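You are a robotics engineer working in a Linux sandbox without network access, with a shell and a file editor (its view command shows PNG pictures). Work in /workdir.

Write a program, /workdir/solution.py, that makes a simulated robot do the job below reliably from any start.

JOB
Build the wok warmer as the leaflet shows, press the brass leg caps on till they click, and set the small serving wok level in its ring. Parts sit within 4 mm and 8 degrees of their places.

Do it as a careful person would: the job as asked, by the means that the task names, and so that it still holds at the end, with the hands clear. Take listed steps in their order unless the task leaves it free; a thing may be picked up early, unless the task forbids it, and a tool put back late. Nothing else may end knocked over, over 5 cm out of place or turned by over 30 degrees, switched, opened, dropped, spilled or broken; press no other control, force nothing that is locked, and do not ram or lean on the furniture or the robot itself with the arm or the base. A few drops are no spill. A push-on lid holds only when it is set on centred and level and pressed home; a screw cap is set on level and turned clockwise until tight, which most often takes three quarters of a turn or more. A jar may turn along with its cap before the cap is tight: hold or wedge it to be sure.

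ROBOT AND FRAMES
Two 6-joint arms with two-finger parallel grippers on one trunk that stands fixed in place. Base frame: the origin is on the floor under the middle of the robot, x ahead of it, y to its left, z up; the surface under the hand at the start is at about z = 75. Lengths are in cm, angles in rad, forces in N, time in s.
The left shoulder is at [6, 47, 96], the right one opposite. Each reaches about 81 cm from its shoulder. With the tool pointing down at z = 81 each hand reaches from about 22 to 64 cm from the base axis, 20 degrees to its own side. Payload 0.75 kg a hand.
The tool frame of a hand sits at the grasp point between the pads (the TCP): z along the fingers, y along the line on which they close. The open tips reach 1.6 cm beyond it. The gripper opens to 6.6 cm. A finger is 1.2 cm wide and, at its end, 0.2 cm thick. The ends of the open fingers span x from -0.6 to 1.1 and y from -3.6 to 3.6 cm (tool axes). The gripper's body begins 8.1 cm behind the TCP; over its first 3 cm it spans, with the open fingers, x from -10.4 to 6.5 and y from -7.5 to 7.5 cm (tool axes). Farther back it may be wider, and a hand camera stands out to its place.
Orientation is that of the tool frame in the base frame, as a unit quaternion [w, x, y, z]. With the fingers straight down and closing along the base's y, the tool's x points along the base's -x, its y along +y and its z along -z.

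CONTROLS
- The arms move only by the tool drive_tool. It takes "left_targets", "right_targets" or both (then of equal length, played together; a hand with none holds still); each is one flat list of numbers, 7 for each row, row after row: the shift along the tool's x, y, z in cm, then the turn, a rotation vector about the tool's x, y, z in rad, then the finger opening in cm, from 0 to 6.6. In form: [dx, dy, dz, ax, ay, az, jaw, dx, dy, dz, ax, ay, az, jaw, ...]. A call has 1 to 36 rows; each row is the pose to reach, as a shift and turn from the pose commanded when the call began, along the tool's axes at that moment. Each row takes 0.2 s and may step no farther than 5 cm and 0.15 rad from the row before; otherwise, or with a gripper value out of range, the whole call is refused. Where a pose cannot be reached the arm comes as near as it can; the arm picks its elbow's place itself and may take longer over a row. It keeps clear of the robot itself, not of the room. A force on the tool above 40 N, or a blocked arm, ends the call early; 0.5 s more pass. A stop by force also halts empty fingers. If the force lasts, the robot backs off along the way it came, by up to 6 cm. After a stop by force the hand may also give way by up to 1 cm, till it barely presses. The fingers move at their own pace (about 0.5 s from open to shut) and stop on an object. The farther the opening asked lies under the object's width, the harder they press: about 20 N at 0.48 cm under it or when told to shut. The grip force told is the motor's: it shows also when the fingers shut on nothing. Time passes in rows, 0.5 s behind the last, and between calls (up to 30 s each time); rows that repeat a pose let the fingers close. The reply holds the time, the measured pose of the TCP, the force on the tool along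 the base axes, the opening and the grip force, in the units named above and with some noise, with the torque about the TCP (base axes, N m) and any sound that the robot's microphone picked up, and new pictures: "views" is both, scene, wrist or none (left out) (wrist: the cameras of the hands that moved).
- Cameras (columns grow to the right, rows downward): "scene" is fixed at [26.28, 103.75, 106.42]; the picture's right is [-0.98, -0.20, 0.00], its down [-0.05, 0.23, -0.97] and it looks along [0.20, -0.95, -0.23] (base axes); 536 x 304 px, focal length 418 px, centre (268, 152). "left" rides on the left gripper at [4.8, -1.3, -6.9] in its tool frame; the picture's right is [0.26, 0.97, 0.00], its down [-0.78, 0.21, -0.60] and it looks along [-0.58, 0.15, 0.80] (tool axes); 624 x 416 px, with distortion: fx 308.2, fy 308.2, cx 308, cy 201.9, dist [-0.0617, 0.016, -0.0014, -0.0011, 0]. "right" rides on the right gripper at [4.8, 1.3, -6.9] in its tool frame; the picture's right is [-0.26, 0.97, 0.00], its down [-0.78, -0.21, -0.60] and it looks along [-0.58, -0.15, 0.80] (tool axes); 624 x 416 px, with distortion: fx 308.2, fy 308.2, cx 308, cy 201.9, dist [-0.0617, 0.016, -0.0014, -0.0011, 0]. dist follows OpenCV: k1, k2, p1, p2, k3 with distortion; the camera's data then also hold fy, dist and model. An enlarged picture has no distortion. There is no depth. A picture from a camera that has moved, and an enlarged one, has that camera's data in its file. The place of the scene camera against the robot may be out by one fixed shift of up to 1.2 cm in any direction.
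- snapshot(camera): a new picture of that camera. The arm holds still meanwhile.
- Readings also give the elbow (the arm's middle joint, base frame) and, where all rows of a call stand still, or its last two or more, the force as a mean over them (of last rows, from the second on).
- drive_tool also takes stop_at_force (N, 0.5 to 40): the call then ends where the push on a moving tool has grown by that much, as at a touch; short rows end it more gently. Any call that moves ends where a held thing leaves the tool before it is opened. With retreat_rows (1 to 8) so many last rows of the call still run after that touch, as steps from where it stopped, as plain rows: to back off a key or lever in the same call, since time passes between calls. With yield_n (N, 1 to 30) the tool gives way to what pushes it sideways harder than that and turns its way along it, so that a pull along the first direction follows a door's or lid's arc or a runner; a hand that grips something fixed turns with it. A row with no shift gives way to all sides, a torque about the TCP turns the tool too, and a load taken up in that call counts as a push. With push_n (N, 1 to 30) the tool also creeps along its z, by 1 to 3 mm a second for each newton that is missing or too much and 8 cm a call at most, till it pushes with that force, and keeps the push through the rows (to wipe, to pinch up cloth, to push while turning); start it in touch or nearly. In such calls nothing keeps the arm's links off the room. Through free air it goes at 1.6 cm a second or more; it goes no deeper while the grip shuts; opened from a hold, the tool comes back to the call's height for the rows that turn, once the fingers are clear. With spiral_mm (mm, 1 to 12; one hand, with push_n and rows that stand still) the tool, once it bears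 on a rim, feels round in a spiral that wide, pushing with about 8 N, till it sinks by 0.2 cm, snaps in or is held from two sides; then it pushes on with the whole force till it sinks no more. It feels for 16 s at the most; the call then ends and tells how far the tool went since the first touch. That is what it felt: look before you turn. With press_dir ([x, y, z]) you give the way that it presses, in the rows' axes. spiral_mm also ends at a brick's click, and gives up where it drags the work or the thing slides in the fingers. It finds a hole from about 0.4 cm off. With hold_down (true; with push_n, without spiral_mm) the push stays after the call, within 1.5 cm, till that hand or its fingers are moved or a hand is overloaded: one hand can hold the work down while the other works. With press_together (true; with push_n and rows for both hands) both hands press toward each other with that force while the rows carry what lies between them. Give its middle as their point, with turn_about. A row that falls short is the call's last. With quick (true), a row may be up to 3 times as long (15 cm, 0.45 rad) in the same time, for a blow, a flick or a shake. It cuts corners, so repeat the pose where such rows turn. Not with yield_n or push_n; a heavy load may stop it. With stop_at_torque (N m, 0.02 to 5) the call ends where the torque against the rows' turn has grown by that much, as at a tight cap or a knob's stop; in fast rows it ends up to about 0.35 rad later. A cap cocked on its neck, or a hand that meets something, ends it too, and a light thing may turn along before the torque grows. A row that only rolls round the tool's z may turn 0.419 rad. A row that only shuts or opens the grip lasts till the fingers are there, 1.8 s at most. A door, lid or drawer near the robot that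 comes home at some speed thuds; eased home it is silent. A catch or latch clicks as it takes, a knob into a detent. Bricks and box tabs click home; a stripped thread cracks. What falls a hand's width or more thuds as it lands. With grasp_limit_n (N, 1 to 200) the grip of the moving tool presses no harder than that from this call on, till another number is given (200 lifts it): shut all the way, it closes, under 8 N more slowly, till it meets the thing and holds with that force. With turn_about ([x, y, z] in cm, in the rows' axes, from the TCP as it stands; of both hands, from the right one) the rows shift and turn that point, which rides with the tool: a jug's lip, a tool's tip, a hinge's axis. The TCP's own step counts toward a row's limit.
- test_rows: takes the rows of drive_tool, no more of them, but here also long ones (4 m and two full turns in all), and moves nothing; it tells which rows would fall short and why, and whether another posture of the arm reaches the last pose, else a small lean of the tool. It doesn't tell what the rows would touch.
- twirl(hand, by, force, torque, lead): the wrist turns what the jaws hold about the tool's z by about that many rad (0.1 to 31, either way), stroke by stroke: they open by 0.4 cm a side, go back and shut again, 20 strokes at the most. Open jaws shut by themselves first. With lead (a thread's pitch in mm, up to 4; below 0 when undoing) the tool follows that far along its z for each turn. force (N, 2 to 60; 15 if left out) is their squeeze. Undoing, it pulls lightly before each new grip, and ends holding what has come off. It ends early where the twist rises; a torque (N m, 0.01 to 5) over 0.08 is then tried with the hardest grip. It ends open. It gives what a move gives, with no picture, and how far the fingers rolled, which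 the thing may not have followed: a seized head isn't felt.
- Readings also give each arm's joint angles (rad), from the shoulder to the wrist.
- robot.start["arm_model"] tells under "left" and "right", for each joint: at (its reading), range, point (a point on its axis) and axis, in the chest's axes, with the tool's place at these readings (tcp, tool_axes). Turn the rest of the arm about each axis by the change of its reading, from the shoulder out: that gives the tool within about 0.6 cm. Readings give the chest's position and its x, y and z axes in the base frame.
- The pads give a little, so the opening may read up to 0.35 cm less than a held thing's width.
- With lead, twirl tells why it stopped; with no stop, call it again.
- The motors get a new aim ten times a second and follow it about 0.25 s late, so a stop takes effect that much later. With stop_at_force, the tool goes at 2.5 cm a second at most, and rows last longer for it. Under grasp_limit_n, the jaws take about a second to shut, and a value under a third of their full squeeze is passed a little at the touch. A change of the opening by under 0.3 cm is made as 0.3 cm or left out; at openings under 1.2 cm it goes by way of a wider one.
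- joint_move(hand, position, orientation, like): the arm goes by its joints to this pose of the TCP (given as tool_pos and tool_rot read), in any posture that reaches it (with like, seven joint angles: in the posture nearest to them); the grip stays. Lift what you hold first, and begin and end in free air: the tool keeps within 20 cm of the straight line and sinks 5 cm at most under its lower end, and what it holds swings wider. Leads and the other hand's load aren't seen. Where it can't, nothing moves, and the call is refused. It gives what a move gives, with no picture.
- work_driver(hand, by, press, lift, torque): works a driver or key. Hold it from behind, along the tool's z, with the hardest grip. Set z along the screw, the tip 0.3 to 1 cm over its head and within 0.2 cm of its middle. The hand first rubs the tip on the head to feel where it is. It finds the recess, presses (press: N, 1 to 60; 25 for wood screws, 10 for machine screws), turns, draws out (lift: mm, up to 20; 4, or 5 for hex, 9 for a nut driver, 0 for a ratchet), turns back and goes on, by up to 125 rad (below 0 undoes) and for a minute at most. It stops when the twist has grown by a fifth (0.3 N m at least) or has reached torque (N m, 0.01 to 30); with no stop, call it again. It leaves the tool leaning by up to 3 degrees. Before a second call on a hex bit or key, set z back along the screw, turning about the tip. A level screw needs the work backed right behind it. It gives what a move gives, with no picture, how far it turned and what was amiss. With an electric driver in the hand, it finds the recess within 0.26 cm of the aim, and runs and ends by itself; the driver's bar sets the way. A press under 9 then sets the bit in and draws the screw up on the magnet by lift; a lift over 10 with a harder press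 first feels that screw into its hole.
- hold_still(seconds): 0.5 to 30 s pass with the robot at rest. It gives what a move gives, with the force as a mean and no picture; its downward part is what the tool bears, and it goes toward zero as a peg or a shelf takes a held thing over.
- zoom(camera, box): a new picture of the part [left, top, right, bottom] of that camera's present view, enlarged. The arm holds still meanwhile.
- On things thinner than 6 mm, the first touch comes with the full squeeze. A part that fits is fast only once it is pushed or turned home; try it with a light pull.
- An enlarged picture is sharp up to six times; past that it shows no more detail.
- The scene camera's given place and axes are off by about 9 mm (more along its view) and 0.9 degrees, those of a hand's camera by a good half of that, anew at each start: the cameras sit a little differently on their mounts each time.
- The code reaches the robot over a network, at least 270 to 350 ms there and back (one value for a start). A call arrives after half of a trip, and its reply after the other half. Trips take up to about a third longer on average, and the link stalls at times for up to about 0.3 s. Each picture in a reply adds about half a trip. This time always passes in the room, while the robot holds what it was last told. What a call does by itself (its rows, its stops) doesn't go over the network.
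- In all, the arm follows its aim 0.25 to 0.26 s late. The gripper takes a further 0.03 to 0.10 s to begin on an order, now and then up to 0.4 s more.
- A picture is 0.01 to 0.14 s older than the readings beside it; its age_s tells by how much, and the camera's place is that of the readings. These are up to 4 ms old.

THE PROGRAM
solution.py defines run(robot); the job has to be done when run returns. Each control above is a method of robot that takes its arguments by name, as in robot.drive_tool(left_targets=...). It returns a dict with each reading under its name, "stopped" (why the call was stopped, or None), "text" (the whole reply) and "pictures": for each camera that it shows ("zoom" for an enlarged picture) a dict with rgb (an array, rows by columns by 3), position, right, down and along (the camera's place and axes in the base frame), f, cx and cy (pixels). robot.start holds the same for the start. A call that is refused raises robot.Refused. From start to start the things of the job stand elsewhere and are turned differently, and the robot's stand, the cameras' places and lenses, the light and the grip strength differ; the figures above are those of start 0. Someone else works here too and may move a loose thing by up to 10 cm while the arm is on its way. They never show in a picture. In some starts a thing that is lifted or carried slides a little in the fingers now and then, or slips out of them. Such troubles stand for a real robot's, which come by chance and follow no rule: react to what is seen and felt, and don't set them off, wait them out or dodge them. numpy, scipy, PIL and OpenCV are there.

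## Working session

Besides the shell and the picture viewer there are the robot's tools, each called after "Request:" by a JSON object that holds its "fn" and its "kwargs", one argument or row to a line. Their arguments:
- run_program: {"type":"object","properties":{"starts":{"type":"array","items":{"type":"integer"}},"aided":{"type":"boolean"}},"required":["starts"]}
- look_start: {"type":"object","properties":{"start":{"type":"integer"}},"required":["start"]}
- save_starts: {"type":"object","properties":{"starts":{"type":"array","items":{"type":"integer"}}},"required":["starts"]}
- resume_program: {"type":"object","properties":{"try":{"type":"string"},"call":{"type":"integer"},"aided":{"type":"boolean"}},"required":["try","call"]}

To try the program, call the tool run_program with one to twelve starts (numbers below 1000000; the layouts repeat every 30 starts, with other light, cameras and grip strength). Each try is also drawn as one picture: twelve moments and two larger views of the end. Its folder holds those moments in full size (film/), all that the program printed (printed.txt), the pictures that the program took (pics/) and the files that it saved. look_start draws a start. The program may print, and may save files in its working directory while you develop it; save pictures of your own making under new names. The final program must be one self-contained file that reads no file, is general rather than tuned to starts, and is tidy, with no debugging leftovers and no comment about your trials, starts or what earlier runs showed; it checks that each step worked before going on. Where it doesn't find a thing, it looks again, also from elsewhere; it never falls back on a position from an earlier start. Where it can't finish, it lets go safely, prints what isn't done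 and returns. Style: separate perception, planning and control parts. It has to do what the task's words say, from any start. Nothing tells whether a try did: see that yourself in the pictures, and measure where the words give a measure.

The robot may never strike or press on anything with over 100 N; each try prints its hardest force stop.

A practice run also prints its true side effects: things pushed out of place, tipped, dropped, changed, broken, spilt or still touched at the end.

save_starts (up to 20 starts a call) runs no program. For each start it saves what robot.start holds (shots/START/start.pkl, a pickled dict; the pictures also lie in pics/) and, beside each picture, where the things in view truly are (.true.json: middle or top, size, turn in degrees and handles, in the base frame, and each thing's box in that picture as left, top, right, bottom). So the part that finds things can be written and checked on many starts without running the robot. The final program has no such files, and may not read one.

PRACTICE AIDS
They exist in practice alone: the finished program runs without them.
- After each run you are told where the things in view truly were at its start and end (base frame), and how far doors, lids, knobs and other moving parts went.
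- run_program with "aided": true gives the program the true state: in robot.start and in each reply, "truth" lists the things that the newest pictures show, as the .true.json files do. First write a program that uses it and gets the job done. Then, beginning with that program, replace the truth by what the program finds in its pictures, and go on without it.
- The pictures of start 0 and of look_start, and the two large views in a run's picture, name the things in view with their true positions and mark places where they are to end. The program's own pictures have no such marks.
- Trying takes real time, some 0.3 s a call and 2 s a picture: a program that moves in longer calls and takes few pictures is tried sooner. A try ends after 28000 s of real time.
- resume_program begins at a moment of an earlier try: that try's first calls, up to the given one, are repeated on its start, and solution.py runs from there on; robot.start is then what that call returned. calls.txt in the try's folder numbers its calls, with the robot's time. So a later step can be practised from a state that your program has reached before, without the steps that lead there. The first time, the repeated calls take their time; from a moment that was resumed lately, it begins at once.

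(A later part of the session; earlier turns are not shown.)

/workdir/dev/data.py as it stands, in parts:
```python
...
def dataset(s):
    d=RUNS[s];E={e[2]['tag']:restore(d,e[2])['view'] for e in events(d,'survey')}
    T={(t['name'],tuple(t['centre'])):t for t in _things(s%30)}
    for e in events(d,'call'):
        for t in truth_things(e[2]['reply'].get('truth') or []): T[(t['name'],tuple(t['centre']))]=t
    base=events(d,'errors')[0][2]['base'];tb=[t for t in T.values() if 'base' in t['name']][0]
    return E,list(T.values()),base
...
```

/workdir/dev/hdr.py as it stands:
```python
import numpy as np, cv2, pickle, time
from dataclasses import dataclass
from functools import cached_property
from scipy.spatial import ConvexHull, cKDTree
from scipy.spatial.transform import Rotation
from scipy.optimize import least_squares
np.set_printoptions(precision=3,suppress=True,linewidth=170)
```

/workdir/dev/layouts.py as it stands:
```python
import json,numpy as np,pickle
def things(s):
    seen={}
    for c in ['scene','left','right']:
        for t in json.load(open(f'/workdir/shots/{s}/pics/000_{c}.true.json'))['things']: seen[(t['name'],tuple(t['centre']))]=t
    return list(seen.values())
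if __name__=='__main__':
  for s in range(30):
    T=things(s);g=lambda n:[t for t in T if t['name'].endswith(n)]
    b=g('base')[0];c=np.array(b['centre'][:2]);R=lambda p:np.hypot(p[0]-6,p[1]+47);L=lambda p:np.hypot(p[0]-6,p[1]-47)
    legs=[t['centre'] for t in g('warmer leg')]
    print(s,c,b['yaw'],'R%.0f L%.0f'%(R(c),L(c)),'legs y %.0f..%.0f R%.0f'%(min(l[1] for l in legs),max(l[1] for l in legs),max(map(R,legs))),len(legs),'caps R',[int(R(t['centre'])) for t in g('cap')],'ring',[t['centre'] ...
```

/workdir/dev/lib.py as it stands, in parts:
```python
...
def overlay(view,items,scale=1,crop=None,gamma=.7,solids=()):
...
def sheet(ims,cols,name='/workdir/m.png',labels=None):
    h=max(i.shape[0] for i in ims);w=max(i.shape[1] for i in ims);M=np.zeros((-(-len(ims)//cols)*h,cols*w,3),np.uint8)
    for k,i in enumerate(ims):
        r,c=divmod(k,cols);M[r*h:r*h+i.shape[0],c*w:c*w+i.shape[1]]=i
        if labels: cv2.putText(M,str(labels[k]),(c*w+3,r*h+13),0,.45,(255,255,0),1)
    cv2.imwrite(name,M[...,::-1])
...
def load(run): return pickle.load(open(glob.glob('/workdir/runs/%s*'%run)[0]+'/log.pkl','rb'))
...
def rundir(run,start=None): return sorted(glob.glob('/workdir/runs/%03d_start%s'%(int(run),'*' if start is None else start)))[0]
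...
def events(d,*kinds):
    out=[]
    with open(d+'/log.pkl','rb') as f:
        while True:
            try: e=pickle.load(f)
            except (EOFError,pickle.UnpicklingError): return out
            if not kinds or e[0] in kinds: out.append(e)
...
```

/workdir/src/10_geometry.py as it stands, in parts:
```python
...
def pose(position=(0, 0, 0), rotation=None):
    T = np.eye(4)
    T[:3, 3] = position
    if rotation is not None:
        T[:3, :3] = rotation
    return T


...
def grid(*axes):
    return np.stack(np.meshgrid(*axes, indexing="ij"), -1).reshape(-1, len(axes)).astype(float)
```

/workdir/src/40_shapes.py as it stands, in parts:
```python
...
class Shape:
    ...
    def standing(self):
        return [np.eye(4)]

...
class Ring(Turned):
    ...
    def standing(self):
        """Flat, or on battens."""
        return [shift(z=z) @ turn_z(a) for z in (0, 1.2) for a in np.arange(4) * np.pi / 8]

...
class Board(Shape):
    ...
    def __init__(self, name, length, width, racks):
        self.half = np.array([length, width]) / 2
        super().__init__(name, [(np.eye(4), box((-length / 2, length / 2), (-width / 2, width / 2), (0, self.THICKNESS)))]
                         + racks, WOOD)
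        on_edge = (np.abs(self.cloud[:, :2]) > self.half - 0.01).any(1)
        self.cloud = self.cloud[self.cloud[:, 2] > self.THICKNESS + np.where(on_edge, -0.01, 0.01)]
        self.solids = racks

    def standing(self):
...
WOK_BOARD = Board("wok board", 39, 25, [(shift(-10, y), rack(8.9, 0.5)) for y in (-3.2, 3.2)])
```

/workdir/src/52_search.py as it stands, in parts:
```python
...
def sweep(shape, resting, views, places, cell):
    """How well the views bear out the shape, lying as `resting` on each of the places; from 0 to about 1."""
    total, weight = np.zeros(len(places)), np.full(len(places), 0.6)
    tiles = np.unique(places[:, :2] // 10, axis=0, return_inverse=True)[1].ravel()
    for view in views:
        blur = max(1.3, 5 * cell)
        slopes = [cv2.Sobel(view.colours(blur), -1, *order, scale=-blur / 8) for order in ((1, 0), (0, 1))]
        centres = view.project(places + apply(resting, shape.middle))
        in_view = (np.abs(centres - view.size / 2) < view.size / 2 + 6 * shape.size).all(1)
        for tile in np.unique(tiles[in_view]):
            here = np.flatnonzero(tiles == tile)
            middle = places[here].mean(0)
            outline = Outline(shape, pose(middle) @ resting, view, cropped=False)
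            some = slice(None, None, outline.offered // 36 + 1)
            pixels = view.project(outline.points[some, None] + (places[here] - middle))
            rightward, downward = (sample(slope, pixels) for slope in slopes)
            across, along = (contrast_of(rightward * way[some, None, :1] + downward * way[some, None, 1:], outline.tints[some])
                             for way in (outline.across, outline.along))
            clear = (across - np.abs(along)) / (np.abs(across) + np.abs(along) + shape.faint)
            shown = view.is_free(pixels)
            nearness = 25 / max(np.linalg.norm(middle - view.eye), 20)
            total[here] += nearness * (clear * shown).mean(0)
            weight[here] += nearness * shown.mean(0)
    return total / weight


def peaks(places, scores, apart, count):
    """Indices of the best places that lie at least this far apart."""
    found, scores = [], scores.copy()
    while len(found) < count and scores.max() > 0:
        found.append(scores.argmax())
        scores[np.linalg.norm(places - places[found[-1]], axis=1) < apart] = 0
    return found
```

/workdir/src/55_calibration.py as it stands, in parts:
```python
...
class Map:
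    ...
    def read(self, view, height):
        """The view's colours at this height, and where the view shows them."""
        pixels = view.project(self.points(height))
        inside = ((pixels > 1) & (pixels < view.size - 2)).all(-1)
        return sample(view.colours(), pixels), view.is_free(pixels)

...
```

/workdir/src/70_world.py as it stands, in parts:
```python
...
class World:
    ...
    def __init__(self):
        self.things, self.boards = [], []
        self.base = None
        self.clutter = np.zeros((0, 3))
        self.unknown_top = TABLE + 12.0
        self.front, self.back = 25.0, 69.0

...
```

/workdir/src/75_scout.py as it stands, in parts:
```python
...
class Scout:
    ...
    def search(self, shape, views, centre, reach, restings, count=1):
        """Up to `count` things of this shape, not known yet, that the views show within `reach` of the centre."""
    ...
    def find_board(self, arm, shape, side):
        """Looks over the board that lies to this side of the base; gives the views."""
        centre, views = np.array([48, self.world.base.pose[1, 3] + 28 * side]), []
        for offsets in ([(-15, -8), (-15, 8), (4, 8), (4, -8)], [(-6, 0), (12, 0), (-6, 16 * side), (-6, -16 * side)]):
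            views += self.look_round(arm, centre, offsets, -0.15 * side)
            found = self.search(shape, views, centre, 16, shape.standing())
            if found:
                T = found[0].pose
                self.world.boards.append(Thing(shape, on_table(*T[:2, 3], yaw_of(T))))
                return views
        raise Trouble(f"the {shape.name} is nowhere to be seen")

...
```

```bash
cd /workdir && cat dev/lib.py dev/tail.py dev/data.py dev/sv.py dev/mk.py dev/t1.py dev/sw2.py
```

```text
import glob,sys,os
exec(open('/workdir/dev/hdr.py').read())
for _f in sorted(glob.glob('/workdir/src/[1-9]*.py')): exec(compile(open(_f).read(),_f,'exec'))
def overlay(view,items,scale=1,crop=None,gamma=.7,solids=()):
    im=(255*(view.rgb/255.)**gamma).astype(np.uint8);o=np.zeros(2)
    if crop is not None:
        P=np.vstack([view.project(apply(T,s.outline(apply(inverse(T),view.eye))[:,:3])) for s,T in items[:1]])
        c=(P.max(0)+P.min(0))/2;h=(P.max(0)-P.min(0)).max()*.6+4;scale=crop/2/h;o=c-h;size=(crop,crop)
    else: size=tuple((view.size*scale).astype(int))
    im=cv2.warpAffine(im,np.array([[scale,0,-o[0]*scale],[0,scale,-o[1]*scale]]),size,flags=cv2.INTER_CUBIC)
    for k,(s,T) in enumerate(items):
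        X=apply(T,s.outline(apply(inverse(T),view.eye))[:,:3]);X=X[view.shows(X,solids)]
        for u in (view.project(X)-o)*scale: cv2.circle(im,tuple(np.round(u*8).astype(int)),8,[(255,0,0),(0,255,0),(0,255,255)][k%3],-1,cv2.LINE_AA,3)
    return im
def sheet(ims,cols,name='/workdir/m.png',labels=None):
    h=max(i.shape[0] for i in ims);w=max(i.shape[1] for i in ims);M=np.zeros((-(-len(ims)//cols)*h,cols*w,3),np.uint8)
    for k,i in enumerate(ims):
        r,c=divmod(k,cols);M[r*h:r*h+i.shape[0],c*w:c*w+i.shape[1]]=i
        if labels: cv2.putText(M,str(labels[k]),(c*w+3,r*h+13),0,.45,(255,255,0),1)
    cv2.imwrite(name,M[...,::-1])
def old_view(e):
    hands=[]
    for side,T in e['tools'].items():
        hands+=moved(e['T']@inverse(e['mount']),Hand.fingers(e['widths'][side])) if side==e['side'] else moved(T,Hand.solids(e['widths'][side]))
    return View(e['pic'],e['T'],hands)
def load(run): return pickle.load(open(glob.glob('/workdir/runs/%s*'%run)[0]+'/log.pkl','rb'))
import json,functools
def rundir(run,start=None): return sorted(glob.glob('/workdir/runs/%03d_start%s'%(int(run),'*' if start is None else start)))[0]
@functools.lru_cache(None)
def _picfiles(d): return [f for f in sorted(glob.glob(d+'/pics/*.png'),key=lambda f:int(os.path.basename(f).split('_')[0])) if not os.path.basename(f).startswith('000_')]
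def picture(d,meta):
    f=d+'/pics/000_%s.png'%meta['name'] if meta['index']<0 else _picfiles(d)[meta['index']]
    assert meta['name'] in os.path.basename(f),(f,meta['name'])
    return dict(meta,rgb=np.ascontiguousarray(cv2.imread(f)[...,::-1]))
def restore(d,o):
    if isinstance(o,list): return [restore(d,v) for v in o]
    if not isinstance(o,dict): return o
    k=o.get('@')
    if k=='shape': return globals().get(o['name'])
    if k=='solid':
        if o['key'] is None: return None
        n,i=o['key']; return [Hand.FINGER,*Hand.BODY,Hand.CAMERA][i] if n=='hand' else globals()[n].solids[i][1]
    if k=='view':
        v=View(picture(d,o['meta']),o['camera'],restore(d,o['hands']),o['margin']); v.meta=o['meta']; return v
    if k=='data': return globals()[o['cls']](**restore(d,o['fields']))
    return {a:restore(d,b) for a,b in o.items()}
def events(d,*kinds):
    out=[]
    with open(d+'/log.pkl','rb') as f:
        while True:
            try: e=pickle.load(f)
            except (EOFError,pickle.UnpicklingError): return out
            if not kinds or e[0] in kinds: out.append(e)
def P(T): return 'xyz %s tilt %.1f yaw %.1f'%(T[:3,3].round(2),np.degrees(tilt_of(T)),np.degrees(yaw_of(T)))
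# ---- development harness ----
import pickle,time,traceback,sys,os
np.set_printoptions(precision=2,suppress=True,linewidth=190)
cv2.setNumThreads(1)
_LOG=open('log.pkl','wb'); _TXT=open('log.txt','w'); _STATE=dict(n=0,pic=0,t=0.,truth=None)
_NAMES={id(v):k for k,v in list(globals().items()) if isinstance(v,Shape)}
_SOLIDS={id(h):('hand',i) for i,h in enumerate([Hand.FINGER,*Hand.BODY,Hand.CAMERA])}
for _k,_v in list(globals().items()):
    if isinstance(_v,Shape):
        for _i,(_p,_s) in enumerate(_v.solids): _SOLIDS[id(_s)]=(_k,_i)
def _plain(o):
    if isinstance(o,Shape): return {'@':'shape','name':_NAMES.get(id(o))}
    if isinstance(o,(Hull,Lathe)): return {'@':'solid','key':_SOLIDS.get(id(o))}
    if isinstance(o,View): return {'@':'view','meta':o.meta,'camera':o.camera.copy(),'hands':_plain(o.hands),'margin':o.margin}
    if isinstance(o,Arm): return {'@':'arm','side':o.side}
    if isinstance(o,Kinematics): return {'@':'chain','side':o.side}
    if hasattr(o,'__dataclass_fields__'): return {'@':'data','cls':type(o).__name__,'fields':{k:_plain(getattr(o,k)) for k in o.__dataclass_fields__}}
    if isinstance(o,dict): return {k:_plain(v) for k,v in o.items() if k!='rgb'}
    if isinstance(o,(list,tuple)): return [_plain(v) for v in o]
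    if o is None or isinstance(o,(np.ndarray,np.generic,str,int,float,bool)): return o
    return repr(type(o))
def _log(kind,**d): pickle.dump((kind,_STATE['n'],_plain(d)),_LOG); _LOG.flush()
def _say(*a): print('[%d %.0fs]'%(_STATE['n'],_STATE['t']),*a,file=_TXT,flush=True)
_view_init=View.__init__
def _init(self,picture,*a,**k): _view_init(self,picture,*a,**k); self.meta={k:v for k,v in picture.items() if k!='rgb'}
View.__init__=_init
class _Recorder:
    def __init__(s,robot):
        s.robot,s.start,s.Refused=robot,robot.start,robot.Refused
        for c,p in s.start['pictures'].items(): p['index'],p['name']=-1,c
        _log('start',reply=s.start)
    def __getattr__(s,name):
        def call(**a):
            try: r=getattr(s.robot,name)(**a)
            except s.Refused as e: _log('refused',name=name,args=a,why=str(e)); _say('REFUSED',name,e); raise
            _STATE['n']+=1; _STATE['t']=r.get('t',_STATE['t'])
            for c,p in r.get('pictures',{}).items(): p['index'],p['name']=_STATE['pic'],c; _STATE['pic']+=1
            if r.get('pictures') and 'truth' in r: _STATE['truth']=r['truth']
            if r.get('stopped') or 'out of reach' in r['text']: _say('STOPPED',r.get('stopped'),r['text'][-200:].replace('\n',' '))
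            if r.get('sound'): _say('SOUND',r['sound'])
            _log('call',name=name,args=a,reply=r); return r
        return call
def _trace(owner,name,show=None,keep=True):
    f=getattr(owner,name) if owner else globals()[name]
    def g(*a,**k):
        t=time.process_time(); r=f(*a,**k)
        if keep: _log(name,args=a[1:] if owner else a,kw=k,result=r)
        if show: _say(name,show(r,*a,**k),'cpu %.1f'%(time.process_time()-t))
        return r
    setattr(owner,name,g) if owner else globals().__setitem__(name,g)
def _p(T): return 'xyz %s tilt %.1f yaw %.1f'%(T[:3,3],np.degrees(tilt_of(T)),np.degrees(yaw_of(T)))
from lib import *
from layouts import things as _things
RUNS={int(d.split('start')[1]):d for r in (14,15) for d in glob.glob('/workdir/runs/%03d_start*'%r)}
NAME={'iron warmer base':'BASE','burner holder':'HOLDER','blue fuel cell':'CELL','brass flame collar':'COLLAR','green wind plate':'PLATE','warmer leg':'LEG','black wok ring':'RING','small serving wok':'WOK','brass leg cap':'CAP'}
def truth_things(t): return t['things'] if isinstance(t,dict) else t
def dataset(s):
    d=RUNS[s];E={e[2]['tag']:restore(d,e[2])['view'] for e in events(d,'survey')}
    T={(t['name'],tuple(t['centre'])):t for t in _things(s%30)}
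    for e in events(d,'call'):
        for t in truth_things(e[2]['reply'].get('truth') or []): T[(t['name'],tuple(t['centre']))]=t
    base=events(d,'errors')[0][2]['base'];tb=[t for t in T.values() if 'base' in t['name']][0]
    return E,list(T.values()),base
if __name__=='__main__':
    names={}
    for s in sorted(RUNS):
        E,T,b=dataset(s)
        for t in T: names[t['name']]=t.get('size') or t
        print(s,[(t['centre'][:2],t['tilt']) for t in T if 'cap' in t['name']],[(t['name'][-6:],t['tilt']) for t in T if t.get('tilt') and 'cap' not in t['name']],[(t['name'][-8:],t['centre'],t['yaw']) for t in T if t['name'] not in NAME and ('board' in t['name'])])
    print(names)
def true_pose(t):
    sh=globals()[NAME[t['name']]];T=pose(t['centre'])@turn_z(np.radians(t['yaw']))
    return sh,T@shift(z=-t['size'][2]/2)
def best_views(views,sh,T,n=3):
    c=apply(T,sh.middle)[None];pts=apply(T,sh.cloud[::max(len(sh.cloud)//40,1)])
    sc=[v.shows(pts).mean()**2/np.linalg.norm(v.eye-c) for v in views]
    return [views[i] for i in np.argsort(sc)[::-1][:n] if sc[i]>0.005]
from data import *
class FakeArm:
    def __init__(s,side,st): s.side=side;s.chain=Kinematics(side,st)
class FakeRig:
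    def __init__(s,st): s.left,s.right=s.arms=(FakeArm('left',st),FakeArm('right',st))
def offline(s,verbose=True):
    E,T,b=dataset(s);st=pickle.load(open('/workdir/shots/%d/start.pkl'%s,'rb'));rig=FakeRig(st);w=World();sc=Scout(rig,w);w.place_base(b)
    V=[E[k] for k in E if k[0] in 'ab']+[E['c1'],E['c2']];t0=time.time()
    B=sc.search(PARTS_BOARD,V,(48,b[1,3]-28),16,PARTS_BOARD.standing())[0].pose;w.boards.append(Thing(PARTS_BOARD,on_table(*B[:2,3],yaw_of(B))));w.front,w.back=B[0,3]-21.5,B[0,3]+21.5
    ok=sc.take_stock(V,w.boards[0],{CELL: 1, COLLAR: 1, HOLDER: 1, PLATE: 3, LEG: 4, CAP: 4});sc.find_clutter(V)
    V=[E['w0'],E['w1']];B=sc.search(WOK_BOARD,V,(48,b[1,3]+28),16,WOK_BOARD.standing())[0].pose;w.boards.append(Thing(WOK_BOARD,on_table(*B[:2,3],yaw_of(B))))
    ok2=sc.take_stock(V,w.boards[1],{RING:1,WOK:1});w.unknown_top=TABLE
    off=b[:3,3]-true_pose([t for t in T if 'base' in t['name']][0])[1][:3,3];out=[]
    for th in w.things[1:]:
        c=[t for t in T if t['name'] in NAME and globals()[NAME[t['name']]] is th.shape];t=min(c,key=lambda t:np.linalg.norm(th.centre-t['centre']));e=th.centre-t['centre']
        dt=np.degrees(tilt_of(th.pose))-t['tilt'];dy=np.degrees(wrap(yaw_of(th.pose)-np.radians(t['yaw']),np.pi/2 if th.shape is RING else np.pi)) if th.shape in(RING,WOK,PLATE) else 0
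        if np.linalg.norm(e[:2])>1.1 or abs(e[2])>.4 or abs(dt)>6 or abs(dy)>4: out.append('%s at %s err %s dtilt %.0f dyaw %.0f'%(th.shape.name,th.centre.round(1),e.round(1),dt,dy))
    if verbose: print(s,ok,ok2,len(w.things),'clutter',len(w.clutter)//2,w.clutter[:,1].max(initial=-99)-w.boards[0].pose[1,3],'%.0fs'%(time.time()-t0),out,flush=True)
    return rig,w
if __name__=='__main__':
    for s in map(int,sys.argv[1].split(',')):
        rig,w=offline(s)
        pickle.dump(dict(things=[([k for k,v in globals().items() if v is t.shape][0],t.pose) for t in w.things],boards=[b.pose for b in w.boards],clutter=w.clutter,front=w.front,back=w.back),open('world_%d.pkl'%s,'wb'))
import sys,glob
parts=[open(f).read().strip('\n') for f in sorted(glob.glob('/workdir/src/*.py'))]
if len(sys.argv)>1: parts+=[open('/workdir/dev/'+f).read() for f in ['tail.py']+sys.argv[1:]]
s='\n\n\n'.join(parts).rstrip('\n')+'\n'
compile(s,'solution.py','exec'); open('/workdir/solution.py','w').write(s); print(len(s.splitlines()),'lines')
_trace(Calibration,'add',lambda r,s,c,q,f:'%s surprise %.1f sup %.2f seen %.2f q %s base %s'%(c.side,r,f.support,f.seen,q,_p(s.base_pose())))
_trace(None,'find_base',lambda r,*a:r and _p(r.pose))
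_trace(Rig,'look')
def run(robot):
    rig=Rig(_Recorder(robot)); world=World(); sc=Scout(rig,world); L,R=rig.arms
    try:
        sc.park(R); sc.calibrate(L,8); sc.park(L); sc.calibrate(R,7); sc.park(R); sc.seek_base(L)
        _log('errors',state=sc.calibration.state,base=sc.base.pose); _say(sc.calibration.state[:36].reshape(2,18)*np.r_[[57.3]*6,1,1,1,[57.3]*3,1,1,1,[57.3]*3])
        y=sc.base.pose[1,3]
        def shot(arm,tag,x,y,d,**k):
            v=sc.look_at(arm,(x,y,76),d,**k); _log('survey',view=v,side=arm.side,tag=tag,q=arm.q,truth=_STATE['truth'])
        shot(L,'c0',48,y-12,30,facing=-0.9); shot(L,'c1',32,y-10,28,facing=-1.1); shot(L,'w0',36,y+27,30,facing=0); shot(L,'w1',54,y+27,30,facing=0)
        sc.park(L)
        shot(R,'a0',33,y-44,27,facing=0); shot(R,'a1',32,y-30,27,facing=0.3); shot(R,'a2',32,y-15,27,facing=0.6)
        shot(R,'b2',48,y-18,27,facing=0.4); shot(R,'b1',46,y-30,27,facing=0); shot(R,'b0',50,y-42,27,facing=0)
        shot(R,'c1',60,y-33,27,facing=0.1); shot(R,'c2',60,y-22,27,facing=0.3)
        sc.park(R)
        print('ok',_p(sc.base.pose),'t',_STATE['t'],'cpu',time.process_time())
    except Exception: print(traceback.format_exc()[-600:])
from data import *
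for s in (0,1,2,6,9,11,25,26,27,28):
    E,T,b=dataset(s);V=[E['w0'],E['w1']];y=b[1,3];sh=WOK_BOARD
    pl=grid(np.arange(32,64,.8),np.arange(y+12,y+44,.8),(75,));R=sh.standing();S=np.array([sweep(sh,r,V,pl,.8) for r in R]);sc=S.max(0);I=peaks(pl,sc,3,3)
    f=fit_shape(sh,V,pose(pl[I[0]])@R[S[:,I[0]].argmax()],freedom((.4,.4,.25),(.003,.003,.1)))
    print(s,sc[I].round(2),P(f.pose),round(f.support,2),round(f.seen,2),[t['centre'] for t in T if 'wok board' in t['name']])
```

```bash
cd /workdir/dev && cat > v5.py <<'E'
from data import *
ims=[];L=[]
for s in (0,11,26,28):
    E,T,b=dataset(s)
    for k in ('w0','w1'):
        ims.append(overlay(E[k],[],.8));L.append('%d %s'%(s,k))
sheet(ims,4,labels=L)
E
python v5.py && python sw2.py
```

```text
0 [0.11 0.1  0.09] xyz [46.19 43.94 75.26] tilt 0.0 yaw 1.5 0.55 0.72 []
1 [0.12 0.11 0.11] xyz [48.79 33.32 75.34] tilt 0.0 yaw 1.0 0.52 0.84 [[48.7, 33.2, 76.0]]
2 [0.14 0.12 0.1 ] xyz [50.54 36.63 75.37] tilt 0.1 yaw -2.6 0.53 0.87 [[49.5, 37.6, 76.0]]
6 [0.16 0.13 0.12] xyz [47.06 34.18 75.19] tilt 0.1 yaw -1.4 0.65 0.82 [[46.7, 34.0, 76.0]]
9 [0.14 0.13 0.11] xyz [48.52 34.75 75.22] tilt 0.0 yaw 2.8 0.63 0.86 [[48.2, 34.2, 76.0]]
11 [0.11 0.1  0.1 ] xyz [38.51 29.45 75.31] tilt 0.0 yaw -0.9 0.49 0.48 []
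25 [0.1  0.08 0.07] xyz [48.32 33.83 75.33] tilt 0.1 yaw -0.3 0.56 0.82 [[48.3, 34.0, 76.0]]
26 [0.12 0.12 0.11] xyz [33.68 32.85 75.27] tilt 0.1 yaw 3.7 0.48 0.46 [[47.1, 33.3, 76.0]]
27 [0.15 0.12 0.11] xyz [47.97 32.77 75.37] tilt 0.1 yaw -6.3 0.62 0.71 [[48.0, 33.0, 76.0]]
28 [0.15 0.14 0.12] xyz [54.44 24.18 75.14] tilt 0.1 yaw -2.6 0.6 0.75 []
```

View /workdir/m.png

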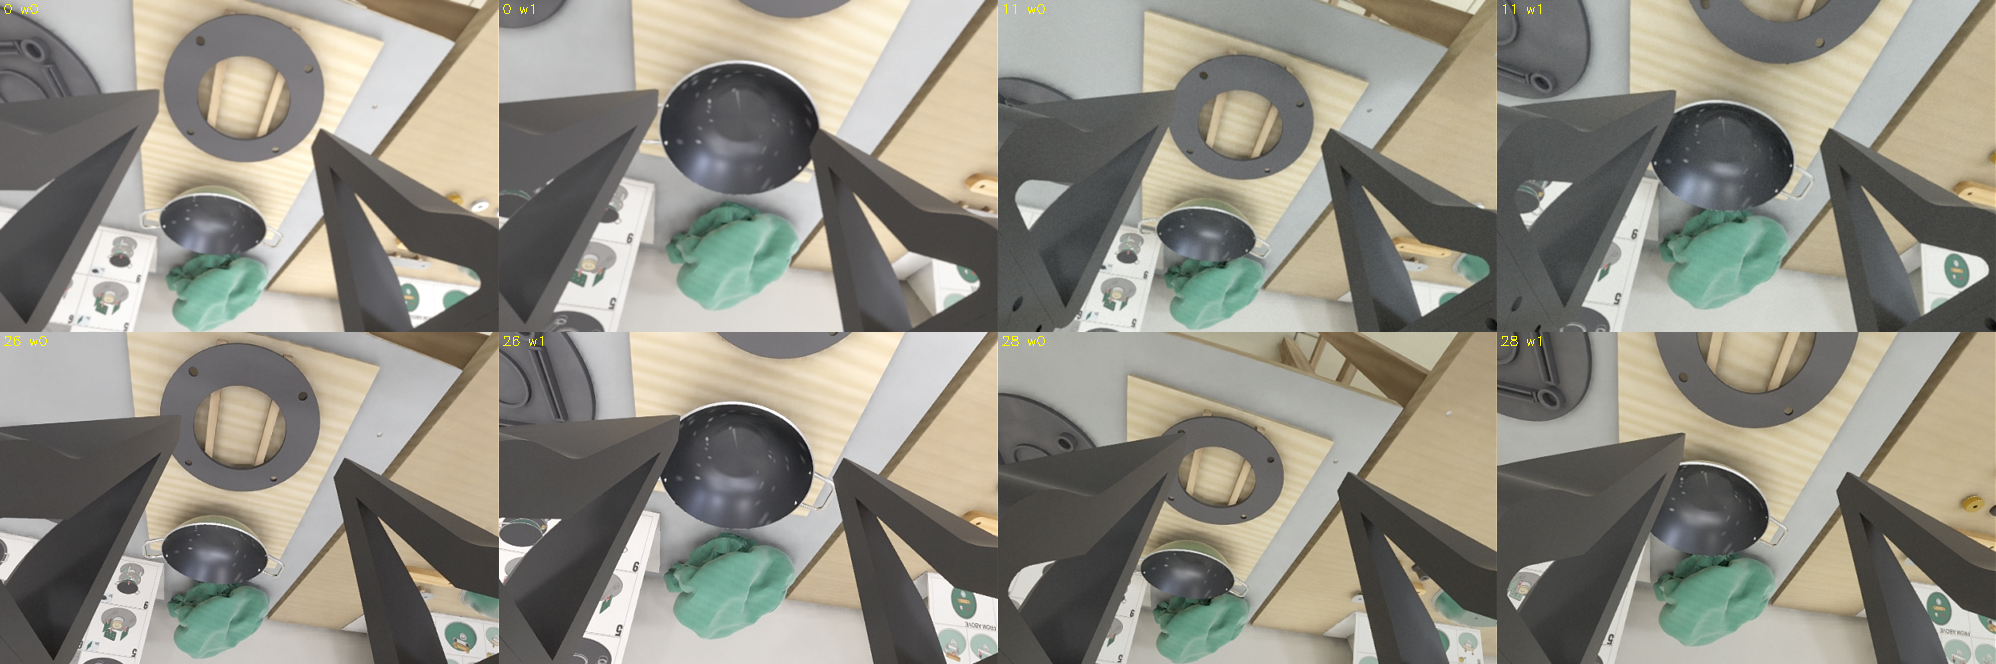

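```bash
cd /workdir/dev && cat > sw3.py <<'E'
from data import *
import inspect
src=open('/workdir/src/52_search.py').read()
for name,rep,faint in (('b8','max(1.3, 10 * cell)',.1),('b8f','max(1.3, 10 * cell)',.04),('b12','max(1.3, 15 * cell)',.04)):
  exec(src.replace('max(1.3, 5 * cell)',rep));WOK_BOARD.faint=faint;print(name)
  for s in (0,1,2,11,25,26,28):
    E,T,b=dataset(s);V=[E['w0'],E['w1']];y=b[1,3];sh=WOK_BOARD
    pl=grid(np.arange(32,64,.8),np.arange(y+12,y+44,.8),(75,));R=sh.standing();S=np.array([sweep(sh,r,V,pl,.8) for r in R]);sc=S.max(0);I=peaks(pl,sc,3,3)
    print(s,sc[I].round(2),pl[I,:2].round(1).tolist(),[t['centre'] for t in T if 'wok board' in t['name']])
E
python sw3.py
```

```text
b8
0 [0.15 0.12 0.11] [[40.0, 43.6], [36.0, 43.6], [46.4, 43.6]] []
1 [0.14 0.14 0.13] [[48.8, 33.8], [40.0, 33.0], [44.0, 33.0]] [[48.7, 33.2, 76.0]]
2 [0.15 0.14 0.13] [[50.4, 36.6], [39.2, 37.4], [46.4, 37.4]] [[49.5, 37.6, 76.0]]
11 [0.14 0.13 0.11] [[38.4, 29.8], [49.6, 29.8], [42.4, 29.8]] []
25 [0.13 0.1  0.1 ] [[48.0, 34.0], [40.0, 34.0], [43.2, 34.0]] [[48.3, 34.0, 76.0]]
26 [0.14 0.13 0.12] [[34.4, 32.8], [40.0, 33.6], [43.2, 33.6]] [[47.1, 33.3, 76.0]]
28 [0.18 0.16 0.13] [[54.4, 24.8], [43.2, 24.8], [47.2, 24.8]] []
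b8f
0 [0.22 0.17 0.17] [[40.0, 43.6], [36.0, 43.6], [45.6, 44.4]] []
1 [0.2 0.2 0.2] [[40.0, 33.0], [48.8, 33.0], [44.0, 33.0]] [[48.7, 33.2, 76.0]]
2 [0.2  0.19 0.19] [[50.4, 36.6], [46.4, 37.4], [39.2, 37.4]] [[49.5, 37.6, 76.0]]
11 [0.2  0.18 0.16] [[38.4, 29.8], [49.6, 29.8], [46.4, 29.8]] []
25 [0.19 0.15 0.15] [[48.0, 34.0], [42.4, 34.0], [39.2, 34.0]] [[48.3, 34.0, 76.0]]
26 [0.2  0.2  0.17] [[40.0, 33.6], [34.4, 32.8], [43.2, 33.6]] [[47.1, 33.3, 76.0]]
28 [0.26 0.23 0.19] [[54.4, 24.8], [43.2, 24.8], [47.2, 24.8]] []
b12
0 [0.24 0.18 0.16] [[40.0, 43.6], [36.8, 42.8], [45.6, 44.4]] []
1 [0.22 0.21 0.2 ] [[40.0, 33.0], [44.8, 33.0], [48.8, 33.0]] [[48.7, 33.2, 76.0]]
2 [0.22 0.19 0.19] [[49.6, 37.4], [39.2, 37.4], [43.2, 37.4]] [[49.5, 37.6, 76.0]]
11 [0.21 0.19 0.17] [[37.6, 29.8], [49.6, 29.8], [40.8, 29.8]] []
25 [0.19 0.18 0.15] [[48.0, 34.0], [40.0, 34.0], [43.2, 34.0]] [[48.3, 34.0, 76.0]]
26 [0.22 0.21 0.16] [[34.4, 32.8], [40.0, 33.6], [43.2, 33.6]] [[47.1, 33.3, 76.0]]
28 [0.26 0.24 0.19] [[54.4, 24.8], [43.2, 24.8], [46.4, 24.0]] []
```

```bash
cd /workdir && python - <<'E'
import re
p='src/40_shapes.py';s=open(p).read()
s=s.replace("        self.solids = racks\n","        self.solids, self.faint = racks, 0.03\n")
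open(p,'w').write(s)
p='src/75_scout.py';s=open(p).read()
s=s.replace("""        centre, views = np.array([48, self.world.base.pose[1, 3] + 28 * side]), []
""","""        front, back = self.world.front, self.world.back
        centre, views = np.array([(front + back) / 2, self.world.base.pose[1, 3] + 28 * side]), []
        reach = (back - front) / 2 - shape.half[0] + 3, 16
""").replace("self.search(shape, views, centre, 16, shape.standing())","self.search(shape, views, centre, reach, shape.standing())")
open(p,'w').write(s)
p='src/70_world.py';s=open(p).read()
s=s.replace("self.front, self.back = 25.0, 69.0","self.front, self.back = 22.0, 74.0")
open(p,'w').write(s)
p='dev/sv.py';s=open(p).read()
s=s.replace("(48,b[1,3]+28),16,","(B[0,3],b[1,3]+28),(5,16),")
open(p,'w').write(s)
E
cd dev; (python sv.py 0,1,2,6,9,11 > sv_a.txt 2>&1 & python sv.py 18,21,25,26,27,28 > sv_b.txt 2>&1; wait); cat sv_a.txt sv_b.txt
```

```text
0 True True 17 clutter 1847 -17.47701006880621 16s ['leg cap at [26.7 -0.9 76.1] err [-0.   0.2  0.4] dtilt -169 dyaw 0', 'leg cap at [28.7 -9.9 75.8] err [0.1 0.2 0.1] dtilt 7 dyaw 0', 'leg cap at [ 33.7 -11.2  76.6] err [0.  0.2 0. ] dtilt 10 dyaw 0', 'leg cap at [46.6  1.  76.5] err [-0.   0.2 -0.1] dtilt 10 dyaw 0']
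1 True True 17 clutter 1637 -17.575375023974708 17s ['leg cap at [ 49.9 -24.1  76.7] err [0.  0.1 0.1] dtilt 11 dyaw 0', 'leg cap at [ 30.  -21.3  76.7] err [0.  0.1 0.1] dtilt 10 dyaw 0', 'leg cap at [ 50.7 -32.4  76.7] err [0.1 0.2 0.1] dtilt 12 dyaw 0', 'leg cap at [ 57.3 -14.   76.7] err [0.  0.1 0.1] dtilt 10 dyaw 0', 'wok at [59.5 33.5 78.4] err [ 0.3  0.1 -0.6] dtilt 1 dyaw -0']
2 True True 17 clutter 1804 -17.02213007962499 17s ['wind plate at [ 52.1 -10.6  78.7] err [ 0.3 -1.1  0. ] dtilt 0 dyaw -1', 'leg at [ 60.8 -26.7  80.6] err [-0.  -1.2  0. ] dtilt 0 dyaw 0', 'leg at [ 60.9 -20.7  80.6] err [ 0.1 -1.2  0. ] dtilt 0 dyaw 0', 'leg at [ 61.  -14.7  80.6] err [ 0.2 -1.2  0. ] dtilt 0 dyaw 0', 'leg at [61.1 -8.8 80.6] err [ 0.3 -1.3  0. ] dtilt 0 dyaw 0', 'leg cap at [29.9 -5.9 76.7] err [ 0.3 -0.5  0.1] dtilt 10 dyaw 0', 'leg cap at [ 54.6 -20.7  76.4] err [ 0.3 -1.2 -0.2] dtilt 9 dyaw 0', 'leg cap at [ 46.4 -33.2  76.1] err [-0.2 -1.   0.4] dtilt -169 dyaw 0', 'wok ring at [40.6 37.1 77.5] err [ 1.1 -0.8  0.1] dtilt 0 dyaw -1', 'wok at [60.7 36.4 78.7] err [ 0.7 -0.9 -0.3] dtilt 1 dyaw -0']
6 True True 17 clutter 1706 -17.581533682975955 17s ['leg cap at [ 26.5 -21.9  75.9] err [0.1 0.2 0.2] dtilt -175 dyaw 0', 'leg cap at [ 58.  -11.4  76.6] err [0.2 0.  0. ] dtilt 8 dyaw 0', 'leg cap at [36.  -8.8 76.4] err [ 0.3  0.2 -0.2] dtilt 11 dyaw 0', 'leg cap at [ 30.8 -10.   76.4] err [ 0.2  0.2 -0.2] dtilt 7 dyaw 0']
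9 True True 17 clutter 1856 -17.54815224718052 15s ['fuel cell at [ 29.2 -13.3  77.4] err [0.6 0.3 0. ] dtilt -7 dyaw 0', 'flame collar at [ 35.1 -31.1  76.4] err [ 1.3  0.4 -0.1] dtilt 1 dyaw 0', 'wind plate at [ 52.9 -27.9  78.7] err [1.1 0.6 0. ] dtilt 0 dyaw 1', 'wind plate at [ 52.8 -20.9  78.7] err [1.  0.6 0. ] dtilt 0 dyaw 1', 'wind plate at [ 52.7 -13.9  78.7] err [0.9 0.6 0. ] dtilt 0 dyaw 1', 'leg at [ 61.9 -29.8  80.6] err [1.1 0.7 0. ] dtilt 0 dyaw 0', 'leg at [ 61.8 -23.8  80.6] err [1.  0.7 0. ] dtilt 0 dyaw 0', 'leg at [ 61.8 -17.8  80.6] err [1.  0.7 0. ] dtilt 0 dyaw 0', 'leg at [ 61.7 -11.8  80.6] err [0.9 0.7 0. ] dtilt 0 dyaw 0', 'leg cap at [ 56.1 -24.8  76.5] err [ 1.1  0.5 -0.1] dtilt 4 dyaw 0', 'leg cap at [ 30.8 -23.2  76.6] err [ 1.   0.4 -0. ] dtilt 7 dyaw 0', 'leg cap at [ 50.3 -34.1  76.6] err [1.1 0.5 0. ] dtilt 9 dyaw 0', 'leg cap at [ 58.9 -19.6  76.6] err [1.  0.6 0. ] dtilt 7 dyaw 0']
11 True True 17 clutter 1817 -17.119813017622313 15s ['leg cap at [ 27.9 -38.8  76.1] err [ 1.  -0.   0.4] dtilt -168 dyaw 0', 'leg cap at [ 32.9 -20.9  76.7] err [0.8 0.1 0.1] dtilt 9 dyaw 0', 'leg cap at [ 54.6 -15.7  76.5] err [-10.9   8.    0.8] dtilt 8 dyaw 0', 'leg cap at [ 66.3 -23.5  75.7] err [ 0.8  0.2 -0. ] dtilt 8 dyaw 0']
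18 True True 17 clutter 1640 -17.306741357736584 18s ['leg cap at [49.2 -9.4 76.6] err [-0.6 -0.1 -0. ] dtilt 9 dyaw 0', 'leg cap at [ 46.1 -28.1  76.6] err [-0.6 -0.3 -0. ] dtilt 8 dyaw 0', 'leg cap at [60.4 -5.9 76.4] err [-0.3 -0.1 -0.2] dtilt 11 dyaw 0']
21 True True 17 clutter 1838 -17.442522346499167 17s ['leg cap at [ 50.4 -24.8  76.7] err [ 0.3 -0.6  0.1] dtilt 11 dyaw 0', 'leg cap at [ 40.4 -32.7  76.6] err [ 0.3 -0.5  0. ] dtilt 11 dyaw 0', 'leg cap at [ 36.6 -13.2  76.9] err [-5.2  0.   0.3] dtilt 10 dyaw 0', 'leg cap at [ 42.2 -13.7  76.6] err [ 0.4 -0.5 -0. ] dtilt 7 dyaw 0']
25 True True 17 clutter 1603 -17.339265091287608 18s ['fuel cell at [ 31.8 -11.6  77.1] err [ 0.2 -0.1 -0.5] dtilt 1 dyaw 0', 'leg cap at [ 57.1 -33.9  76.6] err [-0.1 -0.3 -0. ] dtilt 10 dyaw 0', 'leg cap at [ 35.6 -25.   76.7] err [-0.2 -0.1  0.1] dtilt 12 dyaw 0', 'leg cap at [ 65.9 -10.1  75.9] err [-0.  -0.3  0.1] dtilt -82 dyaw 0', 'wok at [58.9 33.9 78.4] err [ 0.1 -0.1 -0.6] dtilt 1 dyaw -1']
26 True True 17 clutter 1941 -17.306146431365804 16s ['leg cap at [ 36.7 -13.6  76.6] err [-0.5  0.3  0. ] dtilt 8 dyaw 0', 'leg cap at [ 54.2 -17.8  76.5] err [-0.3  0.4 -0.1] dtilt 6 dyaw 0', 'leg cap at [ 50.2 -36.9  76.3] err [-0.3  0.4  0.5] dtilt -142 dyaw 0', 'leg cap at [ 65.9 -16.5  75.5] err [-0.1  0.4 -0.3] dtilt -69 dyaw 0']
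27 True True 17 clutter 1585 -17.293541691559383 14s ['leg cap at [ 56.7 -25.   76.6] err [-0.3 -0.3  0. ] dtilt 7 dyaw 0', 'leg cap at [ 27.4 -34.9  75.7] err [-0.2 -0.2 -0.1] dtilt -83 dyaw 0', 'leg cap at [ 57.  -11.3  76.7] err [-0.4 -0.2  0.1] dtilt 8 dyaw 0', 'leg cap at [ 65.6 -29.8  76. ] err [-0.5 -0.2  0.2] dtilt -71 dyaw 0']
28 True True 17 clutter 1737 -17.592187704731348 15s ['fuel cell at [ 38.4 -18.8  77.2] err [ 0.2  0.2 -0.4] dtilt 1 dyaw 0', 'leg cap at [ 35.6 -33.6  76.7] err [-0.2  0.1  0.1] dtilt 9 dyaw 0', 'leg cap at [ 39.6 -31.   76.7] err [3.8 2.7 0.1] dtilt 7 dyaw 0', 'leg cap at [ 37.  -25.5  76.8] err [-0.3  0.2  0.2] dtilt 11 dyaw 0', 'leg cap at [ 33.5 -45.3  76. ] err [-0.2  0.3  0.2] dtilt -80 dyaw 0', 'wok at [64.8 23.6 78.4] err [-0.4  0.  -0.6] dtilt 0 dyaw -4']
```

```bash
cd /workdir && grep -ln zoom dev/*.py; for f in $(ls runs/*/pics/*zoom*.json 2>/dev/null | head -1); do echo $f; cat $f; done; grep -h zoom runs/*/calls.txt | head -3; python - <<'E'
import sys;sys.path.insert(0,'dev')
from lib import *
e=events(rundir(15),'call')[5][2]
print(e['reply'].keys());print(e['reply']['text'])
for r in ('007','008','009','010'):
  try:
    for x in load(r):
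        if isinstance(x,dict) and 'pic' in x and x['pic']['f']>400: print(r,{k:(v if k!='rgb' else v.shape) for k,v in x['pic'].items()});break
  except Exception as ex: print(r,ex)
E
grep -n zoom dev/exp_base.py dev/e4.py | head
```

```text
dev/ctl1.py
dev/e1.py
runs/002_start11/pics/001_zoom.json
{"position": [12.95, 12.44, 175.85], "right": [-0.5267, -0.85, 0.0], "down": [-0.7679, 0.4758, -0.429], "along": [0.3646, -0.2259, -0.9033], "f": 931.8, "cx": 380.2, "cy": 355.4, "age_s": 0.095}1 0.2 s zoom
2 0.8 s zoom
3 1.3 s zoom
dict_keys(['stopped', 'text', 't', 'left_tool_pos', 'left_tool_rot', 'left_wrist_force', 'left_torque', 'left_width', 'left_grasp_force', 'left_joint angles', 'left_elbow', 'right_tool_pos', 'right_tool_rot', 'right_wrist_force', 'right_torque', 'right_width', 'right_grasp_force', 'right_joint angles', 'right_elbow', "left joints allow a turn about the tool's z of", 'chest position', 'chest axes', 'truth', 'pictures'])
t: 18.6
left_tool_pos: [33.5, -2.1, 92.76]
left_tool_rot: [0.284, 0.177, 0.942, -0.032]
left_wrist_force: [4.3, -10.5, -1.0]
left_torque: [0.11, 0.13, 0.1]
left_width: 6.61
left_grasp_force: 0.1
left_joint angles: [1.215, 0.536, 0.0, 1.349, -0.559, 0.958, 1.1]
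left_elbow: [13.09, 27.79, 118.81]
right_tool_pos: [33.72, -35.93, 102.95]
right_tool_rot: [0.102, -0.198, 0.975, 0.021]
right_wrist_force: [2.2, 1.2, -0.2]
right_torque: [0.0, 0.05, -0.01]
right_width: 6.61
right_grasp_force: 0.1
right_joint angles: [0.375, -0.326, 0.0, 2.026, 0.007, 1.236, -0.028]
right_elbow: [2.3, -48.5, 126.29]
left joints allow a turn about the tool's z of: [4.014, -1.92]
chest position: [0.01, 0.01, 96.01]
chest axes: [[1.0, 0.0, 0.0], [0.0, 1.0, 0.0], [0.0, 0.0, 1.0]]
007 [Errno 2] No such file or directory: '/workdir/runs/007_start19/log.pkl'
008 {'position': array([ 30.56,  24.06, 101.53]), 'right': array([ 0.894,  0.379, -0.239]), 'down': array([0.188, 0.167, 0.968]), 'along': array([ 0.406, -0.91 ,  0.078]), 'f': 536.1, 'cx': 316.6, 'cy': 299.4, 'age_s': 0.036, 'rgb': (414, 624, 3)}
```

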